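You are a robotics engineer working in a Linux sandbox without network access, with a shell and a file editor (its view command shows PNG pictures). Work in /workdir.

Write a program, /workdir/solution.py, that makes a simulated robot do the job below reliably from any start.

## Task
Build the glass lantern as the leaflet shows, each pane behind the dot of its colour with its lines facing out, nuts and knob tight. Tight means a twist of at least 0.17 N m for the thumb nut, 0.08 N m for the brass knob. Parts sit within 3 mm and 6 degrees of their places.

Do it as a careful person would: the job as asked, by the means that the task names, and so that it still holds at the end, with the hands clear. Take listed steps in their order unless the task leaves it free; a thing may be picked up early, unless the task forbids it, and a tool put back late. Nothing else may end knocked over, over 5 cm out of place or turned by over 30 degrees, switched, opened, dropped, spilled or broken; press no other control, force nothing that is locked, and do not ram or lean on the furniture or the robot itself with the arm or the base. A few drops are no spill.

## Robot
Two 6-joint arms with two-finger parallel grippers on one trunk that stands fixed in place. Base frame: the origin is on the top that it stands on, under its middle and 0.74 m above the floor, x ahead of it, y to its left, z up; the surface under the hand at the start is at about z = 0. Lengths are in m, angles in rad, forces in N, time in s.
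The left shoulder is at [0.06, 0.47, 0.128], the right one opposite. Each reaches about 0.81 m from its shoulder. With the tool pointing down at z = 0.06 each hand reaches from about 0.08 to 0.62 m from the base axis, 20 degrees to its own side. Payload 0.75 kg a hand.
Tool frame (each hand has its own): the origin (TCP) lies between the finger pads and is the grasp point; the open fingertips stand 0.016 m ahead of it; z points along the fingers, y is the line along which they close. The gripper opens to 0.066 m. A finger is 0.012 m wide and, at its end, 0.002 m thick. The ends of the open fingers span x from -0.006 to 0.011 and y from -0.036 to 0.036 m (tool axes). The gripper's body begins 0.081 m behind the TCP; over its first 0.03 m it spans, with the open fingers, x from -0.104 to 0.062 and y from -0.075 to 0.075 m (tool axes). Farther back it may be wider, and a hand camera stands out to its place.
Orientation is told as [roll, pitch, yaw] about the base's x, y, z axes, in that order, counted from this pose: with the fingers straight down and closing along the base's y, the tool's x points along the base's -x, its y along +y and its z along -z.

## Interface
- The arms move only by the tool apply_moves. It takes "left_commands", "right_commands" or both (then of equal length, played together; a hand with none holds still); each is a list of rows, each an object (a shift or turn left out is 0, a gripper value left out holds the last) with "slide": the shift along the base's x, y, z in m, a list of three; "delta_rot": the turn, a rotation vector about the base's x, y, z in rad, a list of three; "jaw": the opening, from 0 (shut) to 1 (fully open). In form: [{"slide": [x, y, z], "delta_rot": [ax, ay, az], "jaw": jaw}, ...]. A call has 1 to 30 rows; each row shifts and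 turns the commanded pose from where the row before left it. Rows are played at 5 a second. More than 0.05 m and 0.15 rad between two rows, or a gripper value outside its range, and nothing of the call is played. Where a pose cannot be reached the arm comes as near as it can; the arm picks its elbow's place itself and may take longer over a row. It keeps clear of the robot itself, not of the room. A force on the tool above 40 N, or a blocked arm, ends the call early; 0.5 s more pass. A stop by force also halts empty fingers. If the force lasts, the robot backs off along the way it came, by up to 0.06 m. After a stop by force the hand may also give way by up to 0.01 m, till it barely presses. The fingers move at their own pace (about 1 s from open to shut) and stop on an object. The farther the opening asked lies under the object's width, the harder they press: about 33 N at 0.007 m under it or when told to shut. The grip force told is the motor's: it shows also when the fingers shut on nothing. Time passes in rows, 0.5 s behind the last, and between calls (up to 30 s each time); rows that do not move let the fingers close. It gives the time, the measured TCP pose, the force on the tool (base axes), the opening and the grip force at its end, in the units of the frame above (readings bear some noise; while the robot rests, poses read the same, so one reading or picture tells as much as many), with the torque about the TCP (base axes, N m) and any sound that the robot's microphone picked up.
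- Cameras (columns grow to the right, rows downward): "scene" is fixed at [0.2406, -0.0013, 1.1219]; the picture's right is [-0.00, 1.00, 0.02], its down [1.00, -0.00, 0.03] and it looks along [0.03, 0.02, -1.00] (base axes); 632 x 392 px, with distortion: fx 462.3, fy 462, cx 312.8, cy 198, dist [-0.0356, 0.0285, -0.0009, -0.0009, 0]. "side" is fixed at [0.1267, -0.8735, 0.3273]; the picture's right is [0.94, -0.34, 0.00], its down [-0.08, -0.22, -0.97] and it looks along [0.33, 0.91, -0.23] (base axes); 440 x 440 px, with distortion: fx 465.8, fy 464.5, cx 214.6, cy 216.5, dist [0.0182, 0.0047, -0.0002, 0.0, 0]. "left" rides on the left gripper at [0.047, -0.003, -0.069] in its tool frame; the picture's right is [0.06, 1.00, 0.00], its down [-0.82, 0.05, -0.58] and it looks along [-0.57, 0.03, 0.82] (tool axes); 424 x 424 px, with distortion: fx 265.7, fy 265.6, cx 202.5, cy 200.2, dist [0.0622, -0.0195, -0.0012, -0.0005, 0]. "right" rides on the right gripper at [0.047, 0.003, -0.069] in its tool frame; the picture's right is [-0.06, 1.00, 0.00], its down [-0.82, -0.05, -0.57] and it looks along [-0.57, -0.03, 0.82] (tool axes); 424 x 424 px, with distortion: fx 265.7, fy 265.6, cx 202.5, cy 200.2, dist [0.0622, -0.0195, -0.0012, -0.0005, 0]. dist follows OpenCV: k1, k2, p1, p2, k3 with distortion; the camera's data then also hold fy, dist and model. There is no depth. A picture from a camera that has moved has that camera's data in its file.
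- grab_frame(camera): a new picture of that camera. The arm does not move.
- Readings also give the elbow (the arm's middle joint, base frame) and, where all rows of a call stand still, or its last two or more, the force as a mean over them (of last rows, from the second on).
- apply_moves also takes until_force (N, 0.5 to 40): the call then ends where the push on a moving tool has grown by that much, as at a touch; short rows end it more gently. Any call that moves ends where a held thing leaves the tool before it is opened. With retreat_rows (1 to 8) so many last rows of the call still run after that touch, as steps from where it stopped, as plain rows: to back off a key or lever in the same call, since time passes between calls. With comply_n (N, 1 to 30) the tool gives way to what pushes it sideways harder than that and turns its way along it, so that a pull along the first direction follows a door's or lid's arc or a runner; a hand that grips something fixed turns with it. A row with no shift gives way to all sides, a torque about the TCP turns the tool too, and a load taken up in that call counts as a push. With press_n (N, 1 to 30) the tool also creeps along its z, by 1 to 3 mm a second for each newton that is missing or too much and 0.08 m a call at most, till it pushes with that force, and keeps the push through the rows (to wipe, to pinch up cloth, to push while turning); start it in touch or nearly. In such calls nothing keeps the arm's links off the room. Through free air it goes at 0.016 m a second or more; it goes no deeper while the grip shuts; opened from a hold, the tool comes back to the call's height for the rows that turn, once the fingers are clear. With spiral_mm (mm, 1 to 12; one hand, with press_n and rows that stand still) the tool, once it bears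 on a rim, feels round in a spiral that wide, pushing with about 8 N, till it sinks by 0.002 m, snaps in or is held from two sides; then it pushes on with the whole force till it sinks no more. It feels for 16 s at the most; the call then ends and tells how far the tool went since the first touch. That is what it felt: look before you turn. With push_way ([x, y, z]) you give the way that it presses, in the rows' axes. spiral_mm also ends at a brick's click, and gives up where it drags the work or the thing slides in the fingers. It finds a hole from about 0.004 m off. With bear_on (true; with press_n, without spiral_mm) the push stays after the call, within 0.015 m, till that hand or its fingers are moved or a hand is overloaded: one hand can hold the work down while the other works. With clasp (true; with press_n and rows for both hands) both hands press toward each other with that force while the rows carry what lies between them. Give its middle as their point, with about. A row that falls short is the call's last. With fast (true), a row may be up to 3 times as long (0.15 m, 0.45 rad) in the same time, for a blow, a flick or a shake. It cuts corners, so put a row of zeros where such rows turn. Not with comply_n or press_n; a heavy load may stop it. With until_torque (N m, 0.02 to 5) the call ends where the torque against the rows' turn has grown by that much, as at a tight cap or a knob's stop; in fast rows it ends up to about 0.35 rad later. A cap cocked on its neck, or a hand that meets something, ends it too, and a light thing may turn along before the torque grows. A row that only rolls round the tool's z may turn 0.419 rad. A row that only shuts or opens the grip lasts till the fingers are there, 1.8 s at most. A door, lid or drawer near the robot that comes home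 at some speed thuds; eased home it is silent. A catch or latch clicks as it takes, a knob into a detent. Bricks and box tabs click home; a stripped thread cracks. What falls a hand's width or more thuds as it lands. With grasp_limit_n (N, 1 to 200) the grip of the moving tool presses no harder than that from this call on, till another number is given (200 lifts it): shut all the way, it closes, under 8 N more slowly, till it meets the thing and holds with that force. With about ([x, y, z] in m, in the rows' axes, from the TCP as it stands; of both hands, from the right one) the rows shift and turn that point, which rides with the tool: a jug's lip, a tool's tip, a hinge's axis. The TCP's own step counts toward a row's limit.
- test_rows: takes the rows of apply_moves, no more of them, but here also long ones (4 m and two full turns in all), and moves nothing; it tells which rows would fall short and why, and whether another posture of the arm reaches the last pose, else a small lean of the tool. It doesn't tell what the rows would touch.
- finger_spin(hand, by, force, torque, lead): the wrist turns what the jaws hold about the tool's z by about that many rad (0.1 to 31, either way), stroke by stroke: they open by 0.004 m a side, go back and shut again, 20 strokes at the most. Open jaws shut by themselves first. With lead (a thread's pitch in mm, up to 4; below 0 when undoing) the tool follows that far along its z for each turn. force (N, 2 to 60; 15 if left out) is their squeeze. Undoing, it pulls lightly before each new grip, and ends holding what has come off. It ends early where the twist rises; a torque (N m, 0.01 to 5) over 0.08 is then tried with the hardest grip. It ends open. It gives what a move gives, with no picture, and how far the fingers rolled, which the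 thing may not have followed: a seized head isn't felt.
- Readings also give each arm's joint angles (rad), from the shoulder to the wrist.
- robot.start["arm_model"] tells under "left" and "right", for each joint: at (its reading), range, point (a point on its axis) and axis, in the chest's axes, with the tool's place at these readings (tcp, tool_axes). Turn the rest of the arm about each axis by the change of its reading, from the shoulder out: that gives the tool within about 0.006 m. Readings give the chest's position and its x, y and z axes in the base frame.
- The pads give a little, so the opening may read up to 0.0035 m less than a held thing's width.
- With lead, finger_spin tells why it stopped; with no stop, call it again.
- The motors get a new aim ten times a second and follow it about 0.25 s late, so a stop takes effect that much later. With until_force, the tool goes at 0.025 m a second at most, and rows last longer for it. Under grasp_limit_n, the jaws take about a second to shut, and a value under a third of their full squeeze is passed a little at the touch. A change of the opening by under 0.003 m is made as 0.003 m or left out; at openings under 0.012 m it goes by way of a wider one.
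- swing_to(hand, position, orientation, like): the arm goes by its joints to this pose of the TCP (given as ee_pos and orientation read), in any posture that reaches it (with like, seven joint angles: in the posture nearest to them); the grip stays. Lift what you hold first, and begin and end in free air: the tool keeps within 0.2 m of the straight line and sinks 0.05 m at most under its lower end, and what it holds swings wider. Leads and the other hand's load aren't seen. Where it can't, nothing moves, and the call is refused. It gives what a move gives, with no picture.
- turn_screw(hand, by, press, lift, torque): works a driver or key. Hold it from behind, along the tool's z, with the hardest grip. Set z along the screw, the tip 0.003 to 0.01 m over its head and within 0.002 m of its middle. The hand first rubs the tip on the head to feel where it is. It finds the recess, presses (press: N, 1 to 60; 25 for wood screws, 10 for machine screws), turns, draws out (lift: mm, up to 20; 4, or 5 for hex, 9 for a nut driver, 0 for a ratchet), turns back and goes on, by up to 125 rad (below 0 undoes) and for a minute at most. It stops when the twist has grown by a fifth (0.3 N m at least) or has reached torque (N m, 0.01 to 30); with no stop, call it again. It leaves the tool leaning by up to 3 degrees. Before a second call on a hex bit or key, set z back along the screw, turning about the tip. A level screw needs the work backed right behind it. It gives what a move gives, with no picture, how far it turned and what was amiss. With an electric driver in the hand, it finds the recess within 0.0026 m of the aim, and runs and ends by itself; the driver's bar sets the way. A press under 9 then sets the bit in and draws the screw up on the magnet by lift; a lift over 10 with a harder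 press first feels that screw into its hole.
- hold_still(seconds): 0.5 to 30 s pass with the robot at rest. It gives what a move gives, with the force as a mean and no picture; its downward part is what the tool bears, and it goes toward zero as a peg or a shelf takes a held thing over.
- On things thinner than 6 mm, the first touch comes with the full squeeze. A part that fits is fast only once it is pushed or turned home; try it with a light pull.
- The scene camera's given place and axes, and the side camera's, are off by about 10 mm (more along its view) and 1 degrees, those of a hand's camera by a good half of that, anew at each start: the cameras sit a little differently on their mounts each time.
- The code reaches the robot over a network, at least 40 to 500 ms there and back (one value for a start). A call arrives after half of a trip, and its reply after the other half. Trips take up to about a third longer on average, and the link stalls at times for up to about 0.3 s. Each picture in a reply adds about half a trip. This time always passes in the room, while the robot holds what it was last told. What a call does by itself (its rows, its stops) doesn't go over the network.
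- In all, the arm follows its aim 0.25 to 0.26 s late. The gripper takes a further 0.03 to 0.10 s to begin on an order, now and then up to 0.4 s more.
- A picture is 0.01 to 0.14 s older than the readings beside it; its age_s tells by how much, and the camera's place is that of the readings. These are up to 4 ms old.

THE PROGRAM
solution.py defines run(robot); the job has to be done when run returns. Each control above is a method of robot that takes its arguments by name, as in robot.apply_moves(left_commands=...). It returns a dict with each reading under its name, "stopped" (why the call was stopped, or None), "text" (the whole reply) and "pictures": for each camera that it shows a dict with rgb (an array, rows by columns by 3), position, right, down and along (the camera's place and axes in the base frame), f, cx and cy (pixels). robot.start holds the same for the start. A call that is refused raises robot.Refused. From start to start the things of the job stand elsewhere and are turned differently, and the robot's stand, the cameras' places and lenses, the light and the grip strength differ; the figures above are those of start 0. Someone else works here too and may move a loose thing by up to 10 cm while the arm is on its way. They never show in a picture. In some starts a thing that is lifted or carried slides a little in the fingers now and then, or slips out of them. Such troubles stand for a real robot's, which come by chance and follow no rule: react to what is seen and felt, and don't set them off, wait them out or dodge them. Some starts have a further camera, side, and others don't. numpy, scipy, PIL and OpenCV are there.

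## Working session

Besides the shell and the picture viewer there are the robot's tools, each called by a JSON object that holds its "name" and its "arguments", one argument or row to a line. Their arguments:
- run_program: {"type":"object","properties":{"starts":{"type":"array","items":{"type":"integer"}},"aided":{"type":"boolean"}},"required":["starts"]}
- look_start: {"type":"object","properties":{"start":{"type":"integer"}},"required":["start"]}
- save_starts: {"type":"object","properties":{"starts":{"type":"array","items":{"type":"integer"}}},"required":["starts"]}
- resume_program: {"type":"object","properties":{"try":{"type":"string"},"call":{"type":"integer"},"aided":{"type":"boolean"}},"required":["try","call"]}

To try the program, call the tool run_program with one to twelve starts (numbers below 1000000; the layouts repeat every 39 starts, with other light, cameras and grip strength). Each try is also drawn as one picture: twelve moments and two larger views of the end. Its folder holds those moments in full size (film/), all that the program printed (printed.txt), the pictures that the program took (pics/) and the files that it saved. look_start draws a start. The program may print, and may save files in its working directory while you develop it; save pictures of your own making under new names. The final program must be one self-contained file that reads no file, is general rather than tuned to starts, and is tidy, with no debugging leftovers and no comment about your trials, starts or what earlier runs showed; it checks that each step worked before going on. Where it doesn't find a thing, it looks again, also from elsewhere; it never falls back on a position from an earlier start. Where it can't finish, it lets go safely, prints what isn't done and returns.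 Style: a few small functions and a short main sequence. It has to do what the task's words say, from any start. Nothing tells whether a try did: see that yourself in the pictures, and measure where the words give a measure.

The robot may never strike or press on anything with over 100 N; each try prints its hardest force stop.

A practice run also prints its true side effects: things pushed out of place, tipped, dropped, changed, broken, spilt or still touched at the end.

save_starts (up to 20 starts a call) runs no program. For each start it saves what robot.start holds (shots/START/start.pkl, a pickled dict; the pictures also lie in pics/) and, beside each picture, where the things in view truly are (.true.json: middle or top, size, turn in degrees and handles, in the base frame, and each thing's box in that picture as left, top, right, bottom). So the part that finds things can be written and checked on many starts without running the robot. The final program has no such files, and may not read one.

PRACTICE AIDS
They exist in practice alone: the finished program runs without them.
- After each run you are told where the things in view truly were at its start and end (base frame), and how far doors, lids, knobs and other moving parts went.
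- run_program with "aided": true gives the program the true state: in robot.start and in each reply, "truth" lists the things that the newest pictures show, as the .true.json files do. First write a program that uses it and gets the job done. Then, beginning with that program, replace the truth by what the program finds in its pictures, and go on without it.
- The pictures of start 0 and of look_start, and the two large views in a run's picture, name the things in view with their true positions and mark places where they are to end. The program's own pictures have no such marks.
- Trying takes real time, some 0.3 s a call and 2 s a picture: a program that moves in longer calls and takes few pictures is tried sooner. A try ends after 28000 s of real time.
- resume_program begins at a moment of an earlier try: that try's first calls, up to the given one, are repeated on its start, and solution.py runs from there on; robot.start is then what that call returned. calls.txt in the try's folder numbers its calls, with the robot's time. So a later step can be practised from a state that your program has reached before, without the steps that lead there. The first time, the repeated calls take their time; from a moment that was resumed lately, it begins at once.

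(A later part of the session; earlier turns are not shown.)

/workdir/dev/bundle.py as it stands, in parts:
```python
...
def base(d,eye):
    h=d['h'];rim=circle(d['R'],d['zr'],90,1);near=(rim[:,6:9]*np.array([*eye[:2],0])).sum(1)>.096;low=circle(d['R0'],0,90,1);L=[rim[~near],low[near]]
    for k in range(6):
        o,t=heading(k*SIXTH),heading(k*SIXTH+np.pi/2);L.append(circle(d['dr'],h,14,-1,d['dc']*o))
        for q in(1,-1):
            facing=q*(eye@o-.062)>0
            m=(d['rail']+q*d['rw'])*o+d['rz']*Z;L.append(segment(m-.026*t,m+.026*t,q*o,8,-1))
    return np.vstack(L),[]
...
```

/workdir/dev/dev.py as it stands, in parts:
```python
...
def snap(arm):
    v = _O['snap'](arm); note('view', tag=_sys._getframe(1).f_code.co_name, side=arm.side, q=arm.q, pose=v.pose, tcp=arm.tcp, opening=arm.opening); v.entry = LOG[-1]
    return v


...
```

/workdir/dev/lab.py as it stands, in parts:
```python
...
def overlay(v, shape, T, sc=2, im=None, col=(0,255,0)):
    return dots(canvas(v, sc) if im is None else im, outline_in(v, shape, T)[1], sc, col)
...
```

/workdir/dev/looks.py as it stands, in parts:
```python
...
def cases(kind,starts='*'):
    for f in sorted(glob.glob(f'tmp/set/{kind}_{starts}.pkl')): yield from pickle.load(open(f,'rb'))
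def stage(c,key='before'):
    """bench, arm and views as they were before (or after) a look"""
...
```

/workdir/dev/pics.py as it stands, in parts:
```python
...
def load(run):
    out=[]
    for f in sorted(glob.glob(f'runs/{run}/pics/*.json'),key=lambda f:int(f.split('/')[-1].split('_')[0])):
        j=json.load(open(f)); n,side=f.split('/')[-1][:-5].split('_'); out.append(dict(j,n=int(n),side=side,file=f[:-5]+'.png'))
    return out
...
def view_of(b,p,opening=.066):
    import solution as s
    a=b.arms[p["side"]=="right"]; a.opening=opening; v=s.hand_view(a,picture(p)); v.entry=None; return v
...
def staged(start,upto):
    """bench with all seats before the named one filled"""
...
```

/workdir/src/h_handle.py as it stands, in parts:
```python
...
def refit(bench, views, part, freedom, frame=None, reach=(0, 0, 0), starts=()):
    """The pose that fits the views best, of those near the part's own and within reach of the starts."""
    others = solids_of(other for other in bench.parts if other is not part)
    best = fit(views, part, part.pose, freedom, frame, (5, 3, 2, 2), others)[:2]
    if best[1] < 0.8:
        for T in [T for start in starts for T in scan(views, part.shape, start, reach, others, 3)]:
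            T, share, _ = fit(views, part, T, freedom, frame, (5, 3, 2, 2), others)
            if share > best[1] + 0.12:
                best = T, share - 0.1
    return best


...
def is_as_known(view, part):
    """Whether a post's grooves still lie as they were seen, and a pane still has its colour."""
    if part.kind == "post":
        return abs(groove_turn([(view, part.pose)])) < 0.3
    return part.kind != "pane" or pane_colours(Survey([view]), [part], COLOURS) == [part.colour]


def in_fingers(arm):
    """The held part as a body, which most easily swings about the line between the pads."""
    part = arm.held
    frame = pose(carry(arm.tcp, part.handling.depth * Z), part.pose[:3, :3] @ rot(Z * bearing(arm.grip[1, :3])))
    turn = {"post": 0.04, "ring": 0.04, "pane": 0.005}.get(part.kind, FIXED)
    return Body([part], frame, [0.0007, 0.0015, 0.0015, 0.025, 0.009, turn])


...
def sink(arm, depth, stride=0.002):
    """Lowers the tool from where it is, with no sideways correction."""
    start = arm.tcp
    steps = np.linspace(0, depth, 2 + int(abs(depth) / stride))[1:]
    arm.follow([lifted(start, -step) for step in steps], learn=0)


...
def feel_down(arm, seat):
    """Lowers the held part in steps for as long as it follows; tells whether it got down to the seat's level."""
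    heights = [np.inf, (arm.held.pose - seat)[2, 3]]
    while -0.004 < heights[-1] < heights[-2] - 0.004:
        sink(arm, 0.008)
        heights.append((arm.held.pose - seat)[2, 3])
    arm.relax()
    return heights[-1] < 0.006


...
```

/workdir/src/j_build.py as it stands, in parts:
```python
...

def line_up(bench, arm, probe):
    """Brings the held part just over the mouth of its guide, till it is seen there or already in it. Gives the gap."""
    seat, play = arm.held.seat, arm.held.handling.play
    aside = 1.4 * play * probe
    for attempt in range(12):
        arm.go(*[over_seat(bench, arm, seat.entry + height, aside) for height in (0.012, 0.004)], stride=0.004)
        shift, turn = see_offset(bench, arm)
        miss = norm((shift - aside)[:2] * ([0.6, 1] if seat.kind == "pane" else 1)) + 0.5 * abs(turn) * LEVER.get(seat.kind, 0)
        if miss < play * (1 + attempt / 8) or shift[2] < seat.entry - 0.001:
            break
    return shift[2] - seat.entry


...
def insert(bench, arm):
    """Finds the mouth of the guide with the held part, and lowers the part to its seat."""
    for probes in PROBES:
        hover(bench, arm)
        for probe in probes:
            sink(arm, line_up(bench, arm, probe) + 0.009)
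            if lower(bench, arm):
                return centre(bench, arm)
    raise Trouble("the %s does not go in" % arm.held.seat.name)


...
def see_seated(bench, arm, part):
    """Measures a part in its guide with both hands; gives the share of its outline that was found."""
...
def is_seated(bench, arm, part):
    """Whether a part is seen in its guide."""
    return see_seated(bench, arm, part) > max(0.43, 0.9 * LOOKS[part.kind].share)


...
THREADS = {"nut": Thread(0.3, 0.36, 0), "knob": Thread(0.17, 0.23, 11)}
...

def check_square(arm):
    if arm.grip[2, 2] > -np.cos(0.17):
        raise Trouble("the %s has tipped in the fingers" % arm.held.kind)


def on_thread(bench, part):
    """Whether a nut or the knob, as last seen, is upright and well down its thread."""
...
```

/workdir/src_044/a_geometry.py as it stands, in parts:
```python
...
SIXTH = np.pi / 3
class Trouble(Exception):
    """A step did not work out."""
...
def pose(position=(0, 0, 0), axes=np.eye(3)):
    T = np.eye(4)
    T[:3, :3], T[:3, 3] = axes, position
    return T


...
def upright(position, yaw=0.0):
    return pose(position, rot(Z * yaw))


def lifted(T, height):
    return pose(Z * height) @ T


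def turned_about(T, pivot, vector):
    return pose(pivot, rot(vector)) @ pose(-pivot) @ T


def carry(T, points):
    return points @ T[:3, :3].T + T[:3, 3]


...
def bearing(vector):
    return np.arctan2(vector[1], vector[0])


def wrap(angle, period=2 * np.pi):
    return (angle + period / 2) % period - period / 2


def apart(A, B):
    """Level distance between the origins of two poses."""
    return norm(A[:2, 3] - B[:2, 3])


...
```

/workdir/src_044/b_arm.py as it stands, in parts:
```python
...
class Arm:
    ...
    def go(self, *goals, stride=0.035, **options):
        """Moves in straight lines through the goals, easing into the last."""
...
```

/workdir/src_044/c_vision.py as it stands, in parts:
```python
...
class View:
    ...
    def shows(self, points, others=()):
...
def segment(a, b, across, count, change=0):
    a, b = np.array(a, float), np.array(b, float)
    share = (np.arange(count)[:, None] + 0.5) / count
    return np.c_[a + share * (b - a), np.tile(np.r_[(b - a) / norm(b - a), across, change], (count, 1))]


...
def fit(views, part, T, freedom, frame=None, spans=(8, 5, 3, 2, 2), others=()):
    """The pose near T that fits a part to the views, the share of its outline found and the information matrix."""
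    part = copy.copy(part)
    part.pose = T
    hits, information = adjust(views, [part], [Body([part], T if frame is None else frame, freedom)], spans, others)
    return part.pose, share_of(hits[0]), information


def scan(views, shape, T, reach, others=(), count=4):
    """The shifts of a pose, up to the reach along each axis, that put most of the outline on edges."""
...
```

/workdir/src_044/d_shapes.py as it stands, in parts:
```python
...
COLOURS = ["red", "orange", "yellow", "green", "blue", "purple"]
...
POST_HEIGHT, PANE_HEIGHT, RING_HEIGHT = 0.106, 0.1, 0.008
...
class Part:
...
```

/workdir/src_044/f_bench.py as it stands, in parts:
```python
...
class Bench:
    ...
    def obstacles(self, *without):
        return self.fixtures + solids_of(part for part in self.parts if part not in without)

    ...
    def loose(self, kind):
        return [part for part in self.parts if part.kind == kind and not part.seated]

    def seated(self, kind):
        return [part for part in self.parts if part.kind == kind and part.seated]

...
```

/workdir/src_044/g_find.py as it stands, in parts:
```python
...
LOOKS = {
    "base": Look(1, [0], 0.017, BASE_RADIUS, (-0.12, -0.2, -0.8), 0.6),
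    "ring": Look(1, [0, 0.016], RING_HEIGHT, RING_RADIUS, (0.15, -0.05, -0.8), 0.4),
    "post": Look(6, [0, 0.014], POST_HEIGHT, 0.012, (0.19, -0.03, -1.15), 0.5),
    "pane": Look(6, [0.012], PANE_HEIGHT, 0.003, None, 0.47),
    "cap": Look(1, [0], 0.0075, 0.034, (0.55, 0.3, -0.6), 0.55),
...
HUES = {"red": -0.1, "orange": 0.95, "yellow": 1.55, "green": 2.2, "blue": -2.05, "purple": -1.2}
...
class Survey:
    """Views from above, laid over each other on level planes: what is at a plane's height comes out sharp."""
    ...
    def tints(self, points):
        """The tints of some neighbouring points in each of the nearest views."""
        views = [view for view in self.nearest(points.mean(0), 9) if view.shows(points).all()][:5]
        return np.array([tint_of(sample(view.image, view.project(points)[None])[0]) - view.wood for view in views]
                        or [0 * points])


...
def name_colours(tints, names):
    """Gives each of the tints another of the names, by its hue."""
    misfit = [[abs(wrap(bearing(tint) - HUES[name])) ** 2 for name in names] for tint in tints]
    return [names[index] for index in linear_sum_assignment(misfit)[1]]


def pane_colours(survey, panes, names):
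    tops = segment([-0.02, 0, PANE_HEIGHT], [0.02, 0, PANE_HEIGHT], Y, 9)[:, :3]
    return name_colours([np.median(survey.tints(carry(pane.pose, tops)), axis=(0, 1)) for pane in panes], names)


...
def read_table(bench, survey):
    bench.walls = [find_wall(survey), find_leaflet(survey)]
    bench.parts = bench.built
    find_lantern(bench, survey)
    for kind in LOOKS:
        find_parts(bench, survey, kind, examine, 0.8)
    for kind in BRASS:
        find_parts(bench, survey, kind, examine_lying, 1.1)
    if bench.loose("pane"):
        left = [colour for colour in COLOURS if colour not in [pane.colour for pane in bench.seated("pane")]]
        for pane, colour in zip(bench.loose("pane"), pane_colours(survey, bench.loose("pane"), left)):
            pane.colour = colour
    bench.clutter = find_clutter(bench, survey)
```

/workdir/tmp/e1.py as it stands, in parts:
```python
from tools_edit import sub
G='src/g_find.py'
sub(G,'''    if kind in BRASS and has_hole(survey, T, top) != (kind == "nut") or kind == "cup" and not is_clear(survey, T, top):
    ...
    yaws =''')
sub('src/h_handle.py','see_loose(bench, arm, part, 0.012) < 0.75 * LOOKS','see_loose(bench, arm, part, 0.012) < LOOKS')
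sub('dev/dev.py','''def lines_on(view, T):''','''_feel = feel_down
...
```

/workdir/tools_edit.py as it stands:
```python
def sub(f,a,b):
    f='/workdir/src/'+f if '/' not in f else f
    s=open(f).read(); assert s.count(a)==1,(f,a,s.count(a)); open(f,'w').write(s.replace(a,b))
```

View /workdir/tmp/m2.png

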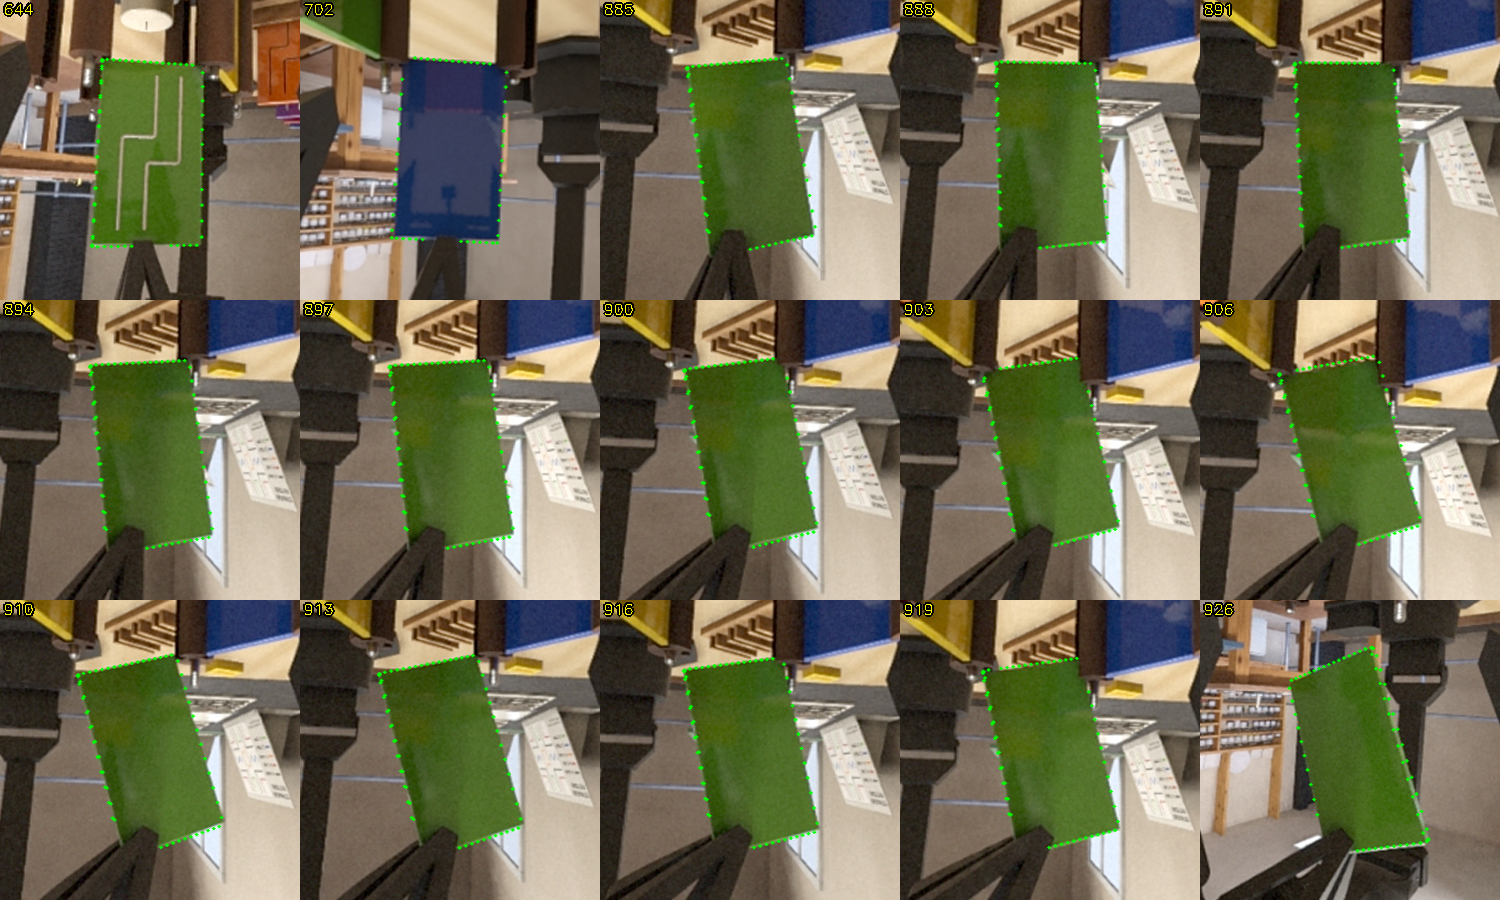

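```bash
cd /workdir
cat > tmp/a.py <<'E'
from dev.pics import *
from dev.looks import *
import sys
kind=sys.argv[1]; rng=np.random.default_rng(0)
def search(b,arm,V):
    (part,), frame, freedom = in_fingers(arm); slide = min(0.018, LOOKS[part.kind].top / 3); o=b.obstacles(part)
    old=fit(V,part,part.pose,freedom,frame,(5,3,2,2),o)[:2]; C=[]
    for a in np.arange(-6,7)*.12:
        for T in scan(V,part.shape,turned_about(lifted(part.pose,.006-slide),frame[:3,3],a*frame[:3,0]),[0,0,slide+.003],o,3): C.append(fit(V,part,T,freedom,frame,(5,3,2,2),o)[:2])
    return old,C
def off(A,B): return np.arccos(np.clip(A[:3,2]@B[:3,2],-1,1))
F=[];T=[];gaps=[]
for c in cases(kind):
    if c['tag'] not in('hover','line_up','start_thread') or c['run'][-3:]=='225' and c['call']>1470: continue
    b,arm,V=stage(c,'after'); truth=arm.held.pose
    if c['tag']=='line_up': gaps.append((inv(c['seat'])@truth)[2,3]-c['entry'])
    if kind=='nut' and rng.random()<.6: continue
    old,C=search(b,arm,V); f=max([x[1] for x in C if off(x[0],truth)>.15],default=0); F.append((old[1],f,f-old[1]))
    fr=in_fingers(arm).frame; a=rng.uniform(.25,.7)*rng.choice([-1,1]); arm.held.pose=turned_about(truth,fr[:3,3],a*fr[:3,0]); arm.grip=inv(arm.tcp)@arm.held.pose
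    old,C=search(b,arm,V); best=max(C,key=lambda x:x[1]); T.append((old[1],best[1],best[1]-old[1],off(best[0],truth)))
F=np.array(F);T=np.array(T);q=[0,5,25,50,75,95,100]
print(kind,len(F),'gap',(np.percentile(gaps,q)*1e3).round(1))
for n,x in zip(['true share','best false','false gain','swung: old','found','gain','err'],list(F.T)+list(T.T)): print('  ',kind,n,np.percentile(x,q).round(2))
E
./py tmp/a.py knob & ./py tmp/a.py nut; wait
```

```text
nut 100 gap [-3.8  0.2  2.4  3.4  4.4  8.2  9.7]
   nut true share [0.61 0.65 0.71 0.78 0.82 0.89 0.94]
   nut best false [0.49 0.53 0.58 0.61 0.64 0.7  0.74]
   nut false gain [-0.32 -0.27 -0.21 -0.16 -0.1  -0.05  0.03]
   nut swung: old [0.27 0.35 0.42 0.47 0.54 0.6  0.67]
   nut found [0.62 0.66 0.72 0.77 0.82 0.88 0.93]
   nut gain [0.   0.14 0.24 0.29 0.38 0.46 0.51]
   nut err [0.   0.   0.01 0.02 0.04 0.09 1.04]
knob 78 gap [0.6 1.3 2.5 3.7 4.8 6.4 8.5]
   knob true share [0.55 0.63 0.73 0.79 0.83 0.88 0.89]
   knob best false [0.55 0.58 0.62 0.65 0.69 0.72 0.76]
   knob false gain [-0.27 -0.22 -0.18 -0.13 -0.08  0.01  0.16]
   knob swung: old [0.24 0.29 0.39 0.46 0.54 0.66 0.73]
   knob found [0.62 0.65 0.72 0.79 0.82 0.86 0.88]
   knob gain [0.09 0.14 0.23 0.32 0.41 0.5  0.57]
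   knob err [0.   0.   0.01 0.02 0.04 0.13 1.15]
```

```bash
cd /workdir; cat > tmp/a.py <<'E'
from dev.pics import *
from dev.looks import *
def meas(view,T,colour):
    tops = segment([-0.02, 0, PANE_HEIGHT], [0.02, 0, PANE_HEIGHT], Y, 9)[:, :3]
    sv=Survey([view]); t=np.median(sv.tints(carry(T,tops)),axis=(0,1)); return abs(wrap(bearing(t)-HUES[colour])),norm(t[:2]),name_colours([t],COLOURS)[0]==colour, view.shows(carry(T,tops)).mean()
R=[];N=[]
for c in cases('pane'):
    if c['tag']=='leave':
        b,arm,V=stage(c,'after'); p=arm.held; m=meas(V[0],p.pose,p.colour); R.append(m+(c['shares'][-1],))
        if m[0]>.35 or m[1]<.4 or not m[2]: print(c['run'],c['call'],c['name'],np.round(m,2))
R=np.array(R,float); q=[0,2,10,50,90,98,100]
for i,n in enumerate(['hue err','sat','ok','shown','share']): print(n,np.percentile(R[:,i],q).round(2))
L=load('044_start232'); P={p['n']:p for p in L}
print([(p['n'],p['side'][0]) for p in L if 1010<p['n']<1200][:80])
E
./py tmp/a.py
```

```text
hue err [0.   0.01 0.01 0.05 0.1  0.14 0.22]
sat [0.84 1.03 1.18 1.34 1.57 1.81 1.87]
ok [1. 1. 1. 1. 1. 1. 1.]
shown [1. 1. 1. 1. 1. 1. 1.]
share [0.61 0.64 0.72 0.81 0.91 0.96 1.  ]
[(1012, 'r'), (1013, 'l'), (1015, 'r'), (1016, 'l'), (1018, 'r'), (1019, 'l'), (1021, 'r'), (1022, 'l'), (1024, 'r'), (1025, 'l'), (1027, 'r'), (1028, 'l'), (1030, 'r'), (1031, 'l'), (1033, 'r'), (1034, 'l'), (1036, 'r'), (1037, 'l'), (1039, 'r'), (1040, 'l'), (1042, 'r'), (1043, 'l'), (1045, 'r'), (1046, 'l'), (1048, 'r'), (1049, 'l'), (1052, 'r'), (1053, 'l'), (1057, 'l'), (1060, 'l'), (1063, 'l'), (1068, 'l'), (1069, 'r'), (1071, 'l'), (1072, 'r'), (1074, 'l'), (1075, 'r'), (1077, 'l'), (1078, 'r'), (1081, 'l'), (1082, 'r'), (1085, 'l'), (1088, 'l'), (1091, 'l'), (1095, 'l'), (1100, 'l'), (1101, 'r'), (1103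, 'l'), (1104, 'r'), (1108, 'l'), (1109, 'r'), (1120, 'l'), (1121, 'r'), (1124, 'l'), (1125, 'r'), (1134, 'l'), (1135, 'r'), (1144, 'l'), (1145, 'r'), (1147, 'l'), (1148, 'r'), (1157, 'l'), (1158, 'r'), (1168, 'l'), (1169, 'r')]
```

```bash
cd /workdir; cat > tmp/e.py <<'E'
from tools_edit import sub
sub('src/g_find.py','''def pane_colours(survey, panes, names):
    tops = segment([-0.02, 0, PANE_HEIGHT], [0.02, 0, PANE_HEIGHT], Y, 9)[:, :3]
    return name_colours([np.median(survey.tints(carry(pane.pose, tops)), axis=(0, 1)) for pane in panes], names)
''','''def pane_tint(survey, pane):
    top = segment([-0.02, 0, PANE_HEIGHT], [0.02, 0, PANE_HEIGHT], Y, 9)[:, :3]
    return np.median(survey.tints(carry(pane.pose, top)), axis=(0, 1))


def shows_colour(view, pane):
    """Whether a view from above has a pane's colour where its top should be."""
    tint = pane_tint(Survey([view]), pane)
    return norm(tint[:2]) > 0.55 and name_colours([tint], COLOURS) == [pane.colour]
''')
sub('src/g_find.py','''    if bench.loose("pane"):
        left = [colour for colour in COLOURS if colour not in [pane.colour for pane in bench.seated("pane")]]
        for pane, colour in zip(bench.loose("pane"), pane_colours(survey, bench.loose("pane"), left)):
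''','''    panes = bench.loose("pane")
    if panes:
        left = [colour for colour in COLOURS if colour not in [pane.colour for pane in bench.seated("pane")]]
        for pane, colour in zip(panes, name_colours([pane_tint(survey, pane) for pane in panes], left)):
''')
sub('src/h_handle.py','''pane_colours(Survey([view]), [part], COLOURS) == [part.colour]''','''shows_colour(view, part)''')
sub('src/j_build.py','''    return see_seated(bench, arm, part) > max(0.43, 0.9 * LOOKS[part.kind].share)
''','''    outlined = see_seated(bench, arm, part) > max(0.43, 0.9 * LOOKS[part.kind].share)
    return outlined and (part.kind != "pane" or shows_colour(snap(arm), part))
''')
sub('src/h_handle.py','''            if share > best[1] + 0.12:
                best = T, share - 0.1
''','''            share -= min(0.1, 0.3 * norm((T - part.pose)[:3, 2]))
            if share > best[1] + 0.12:
                best = T, share - 0.1
''')
sub('src/j_build.py','''def check_square(arm):
    if arm.grip[2, 2] > -np.cos(0.17):
        raise Trouble("the %s has tipped in the fingers" % arm.held.kind)


''','')
sub('src/j_build.py','''    part = arm.held
    check_square(arm)
    back, stroke''','''    part = arm.held
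    back, stroke''')
sub('src/j_build.py','''        check_square(arm)
        sink(arm, line_up''','''        sink(arm, line_up''')
sub('src/j_build.py','''def line_up(bench, arm, probe):''','''def check_grip(arm):
    """A tipped nut does not take its thread, and a pane that is held off its middle droops."""
    kind = arm.held.kind
    if kind in THREADS and arm.grip[2, 2] > -np.cos(0.17) or kind == "pane" and abs(carry(inv(arm.grip), 0.016 * Z)[0]) > 0.013:
        raise Trouble("the %s has shifted in the fingers" % arm.held.seat.name)


def line_up(bench, arm, probe):''')
sub('src/j_build.py','''    for attempt in range(12):
        arm.go(''','''    for attempt in range(12):
        check_grip(arm)
        arm.go(''')
sub('src/h_handle.py','''    return heights[-1] < 0.006
''','''    return heights[-1] < (0.012 if arm.held.kind == "pane" else 0.006)
''')
E
./py tmp/e.py; ./build.sh; grep -n "pane_colours\|check_square" -r src dev tmp/p.sh
cat > tmp/a.py <<'E'
from dev.pics import *
from dev.looks import *
X_=[];W=[]
for c in cases('pane'):
    b,arm,V=stage(c,'after'); p=arm.held
    if c['tag'] in('hover','line_up'): X_.append((round(abs(carry(inv(arm.grip),.016*Z)[0])*1e3,1),c['run'][-3:],c['call'],round(arm.grip[0,2],2)))
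    if c['tag']=='leave':
        assert shows_colour(V[0],p)
        for q in range(1,6):
            e=Part('pane',b.base.pose@upright(0*Z,q*SIXTH)@inv(b.base.pose)@p.pose)
            if all(apart(e.pose,o.pose)>.02 for o in b.seated('pane')) and V[0].shows(carry(e.pose,np.array([[-.02,0,.1],[.02,0,.1]]))).all():
                W.append(norm(pane_tint(Survey([V[0]]),e)[:2]))
print(sorted(X_)[-14:]); print('empty slots',len(W),np.percentile(W,[50,90,98,100]).round(2))
P={p['n']:p for p in load('044_start232')}
b,k=staged(232,'green pane'); v=view_of(b,P[1052],.018); print(shows_colour(v,k),pane_tint(Survey([v]),k))
cv2.imwrite('tmp/m.png',overlay(v,k.shape,k.pose))
E
./py tmp/a.py
```

```text
2190 solution.py
[(np.float64(3.7), '229', 557, np.float64(0.24)), (np.float64(3.7), '229', 566, np.float64(0.24)), (np.float64(3.8), '227', 591, np.float64(-0.23)), (np.float64(3.8), '229', 569, np.float64(0.25)), (np.float64(4.2), '222', 627, np.float64(-0.24)), (np.float64(4.2), '229', 554, np.float64(0.24)), (np.float64(4.5), '222', 633, np.float64(-0.23)), (np.float64(4.5), '223', 590, np.float64(0.22)), (np.float64(4.6), '223', 584, np.float64(0.23)), (np.float64(4.7), '223', 587, np.float64(0.23)), (np.float64(4.8), '222', 636, np.float64(-0.23)), (np.float64(4.8), '223', 593, np.float64(0.23)), (np.float64(6.2), '222', 594, np.float64(0.23)), (np.float64(6.3), '222', 591, np.float64(0.23))]
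empty slots 2 [0.12 0.13 0.14 0.14]
True [-0.5507  0.7446 -0.6481]
```

View /workdir/tmp/m.png

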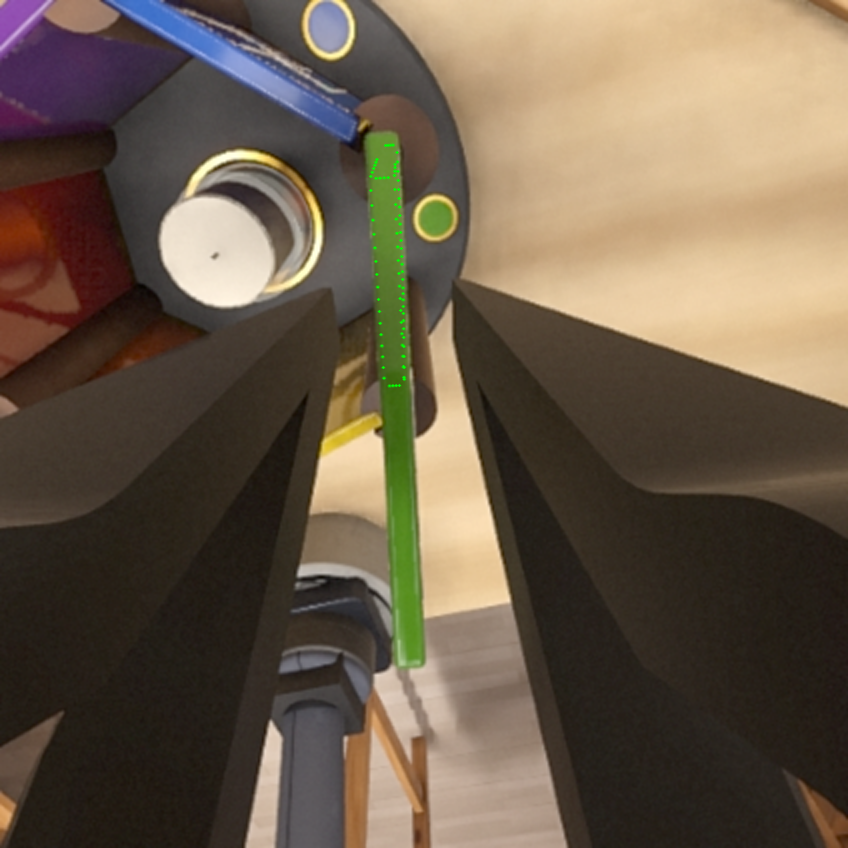

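```bash
cd /workdir; cat > tmp/e.py <<'E'
from tools_edit import sub
sub('src/g_find.py','''def pane_tint(survey, pane):
    top = segment([-0.02, 0, PANE_HEIGHT], [0.02, 0, PANE_HEIGHT], Y, 9)[:, :3]
    return np.median(survey.tints(carry(pane.pose, top)), axis=(0, 1))
''','''def pane_tint(survey, pane, start=-0.02, end=0.02):
    """The tint along a stretch of the line of a pane's top."""
    top = segment([start, 0, PANE_HEIGHT], [end, 0, PANE_HEIGHT], Y, 9)[:, :3]
    return np.median(survey.tints(carry(pane.pose, top)), axis=(0, 1))[:2]
''')
sub('src/g_find.py','''    """Whether a view from above has a pane's colour where its top should be."""
    tint = pane_tint(Survey([view]), pane)
    return norm(tint[:2]) > 0.55 and name_colours([tint], COLOURS) == [pane.colour]
''','''    """Whether a view from above has a pane's colour where its top should be."""
    tint = pane_tint(Survey([view]), pane)
    return norm(tint) > 0.55 and name_colours([tint], COLOURS) == [pane.colour]


def is_between_posts(view, pane):
    """Whether a pane's colour shows in its slot, and ends at the posts."""
    survey = Survey([view])
    posts = [pane_tint(survey, pane, 0.035 * side, 0.046 * side) for side in (1, -1)]
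    return shows_colour(view, pane) and norm(posts - pane_tint(survey, pane), axis=1).min() > 0.3
''')
sub('src/j_build.py','''shows_colour(snap(arm), part))''','''is_between_posts(snap(arm), part))''')
sub('src/j_build.py','''0.016 * Z)[0]) > 0.013''','''0.016 * Z)[0]) > 0.011''')
E
./py tmp/e.py; ./build.sh
cat > tmp/a.py <<'E'
from dev.pics import *
from dev.looks import *
def d(v,p):
    sv=Survey([v]); return norm([pane_tint(sv,p,.035*x,.046*x) for x in (1,-1)]-pane_tint(sv,p),axis=1).min()
R=[]
for c in cases('pane'):
    if c['tag']=='leave':
        b,arm,V=stage(c,'after'); p=arm.held; assert is_between_posts(V[0],p); R.append((round(d(V[0],p),2),c['name']))
print(sorted(R)[:8])
P={p['n']:p for p in load('044_start232')}
b,k=staged(232,'green pane'); v=view_of(b,P[1052],.018); print(is_between_posts(v,k),d(v,k))
E
./py tmp/a.py; cat dev/t4.py; cat dev/t1.py | head -60
```

```text
2198 solution.py
[(np.float64(0.54), 'green pane'), (np.float64(0.68), 'purple pane'), (np.float32(0.7), 'orange pane'), (np.float64(0.77), 'blue pane'), (np.float32(0.8), 'blue pane'), (np.float32(0.84), 'blue pane'), (np.float32(0.88), 'blue pane'), (np.float32(0.88), 'blue pane')]
True 0.52079123


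ONCE = set()
def once(*key):
    new = key not in ONCE; ONCE.add(key); return new


_start_thread = start_thread
def start_thread(bench, arm):
    if arm.held.kind == 'knob' and once('early'): raise Trouble('pretended early')
    _start_thread(bench, arm)
    if once(arm.held.kind):
        print('%d SABOTAGE trouble on the thread' % CALLS[0]); raise Trouble('pretended')


_install = install
def install(bench, seat):
    if seat.kind in ('cup', 'candle', 'pane') or seat.name in ('thumb nut 2', 'thumb nut 3'): return
    _install(bench, seat)


_feel = feel_down
def feel_down(arm, seat):
    ok = _feel(arm, seat); print('  %d FEEL' % CALLS[0], ok, *err(seat, arm.held.pose), force(arm)); return ok


def lay(bench, part):
    arm = bench.nearer_arm(part.pose); hold = hold_of(part.kind, 0, 0.85, 0.011)
    toppled = pose(0.012 * Z, rot(Y * np.pi / 2)) @ pose(-0.6 * LOOKS[part.kind].top * Z)
    cost = lambda T: strain(arm, T @ hold, 0.03) + crowding(bench, arm, part, T @ hold, 0.047)
    part.pose = min(turns_on(part.pose, part, 12), key=cost)
    seats = sorted([upright(part.pose[:3, 3] * [1, 1, 0], y) @ toppled for y in np.arange(12) * np.pi / 6], key=cost)
    print('LAY', part.kind, cost(part.pose), cost(seats[0]))
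    take(bench, Plan(0, arm, part, hold, seats[0]))
    try: set_down(bench, arm, seats[0]); print('LAID BUT SEEN STANDING')
    except Trouble as t: print('laid:', t)


def attempt(bench, f, *a):
    try: f(bench, *a); return True
    except Trouble as t:
        print('%d Trouble:' % CALLS[0], t); free_hands(bench)
        for arm in bench.arms:
            if arm.held: put_away(bench, arm)
        take_stock(bench)


def back(bench, seat):
    print('%d ---- back' % CALLS[0], seat.name); fetch(bench, seat); arm = bench.builder
    travel(bench, arm, over_seat(bench, arm, 0.15)); free_hands(bench); put_away(bench, arm)


def run(robot):
    robot = Proxy(robot)
    try:
        bench = Bench(robot); persist(bench, place_base); seats = seats_of(bench.dots)
        for kind in BRASS:
            part = min(bench.loose(kind), key=lambda p: p.pose[2, 3]); arm = bench.nearer_arm(part.pose)
            print('%d ---- lay' % CALLS[0], kind)
            if attempt(bench, shift_part, part, lambda s: 10 * abs(arm.span(s) - 0.42) + 10 * (0.09 - bench.room(s, part)).clip(0)): attempt(bench, lay, part)
        take_stock(bench)
        for kind in BRASS:
            for part in bench.loose(kind):
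                if part.lying: print('%d ---- stand' % CALLS[0], kind); attempt(bench, shift_part, part, stretch_of(bench.nearer_arm(part.pose)))
        for seat in seats[8:12] + [seats[2], seats[14]]: attempt(bench, back, seat)
        withdraw(bench)
    except Exception: traceback.print_exc(file=_sys.stdout, limit=-4)
    dump(robot); print('%d END' % CALLS[0], ' ' * 1500)
```

```bash
cd /workdir && ls && wc -l src/*.py && cat build.sh
```

```text
__pycache__
build.sh
dev
dryall.sh
final_036.py
final_044.py
pics
py
runs
shots
solution.py
src
src_026
src_028
src_029
src_030
src_032
src_034
src_035
src_036
src_037
src_039
src_040
src_041
src_042
src_043
src_044
src_ctx4
start0
tmp
tools.py
tools_edit.py
   141 src/a_geometry.py
   207 src/b_arm.py
   204 src/c_vision.py
   130 src/d_shapes.py
    65 src/e_calibrate.py
   116 src/f_bench.py
   350 src/g_find.py
   348 src/h_handle.py
   151 src/i_base.py
   486 src/j_build.py
  2198 total
#!/bin/bash
# usage: build.sh [dev files...]   (no argument: the final program)
cd /workdir; cat src/*.py "$@" > solution.py; python3 -m py_compile solution.py && wc -l solution.py
```

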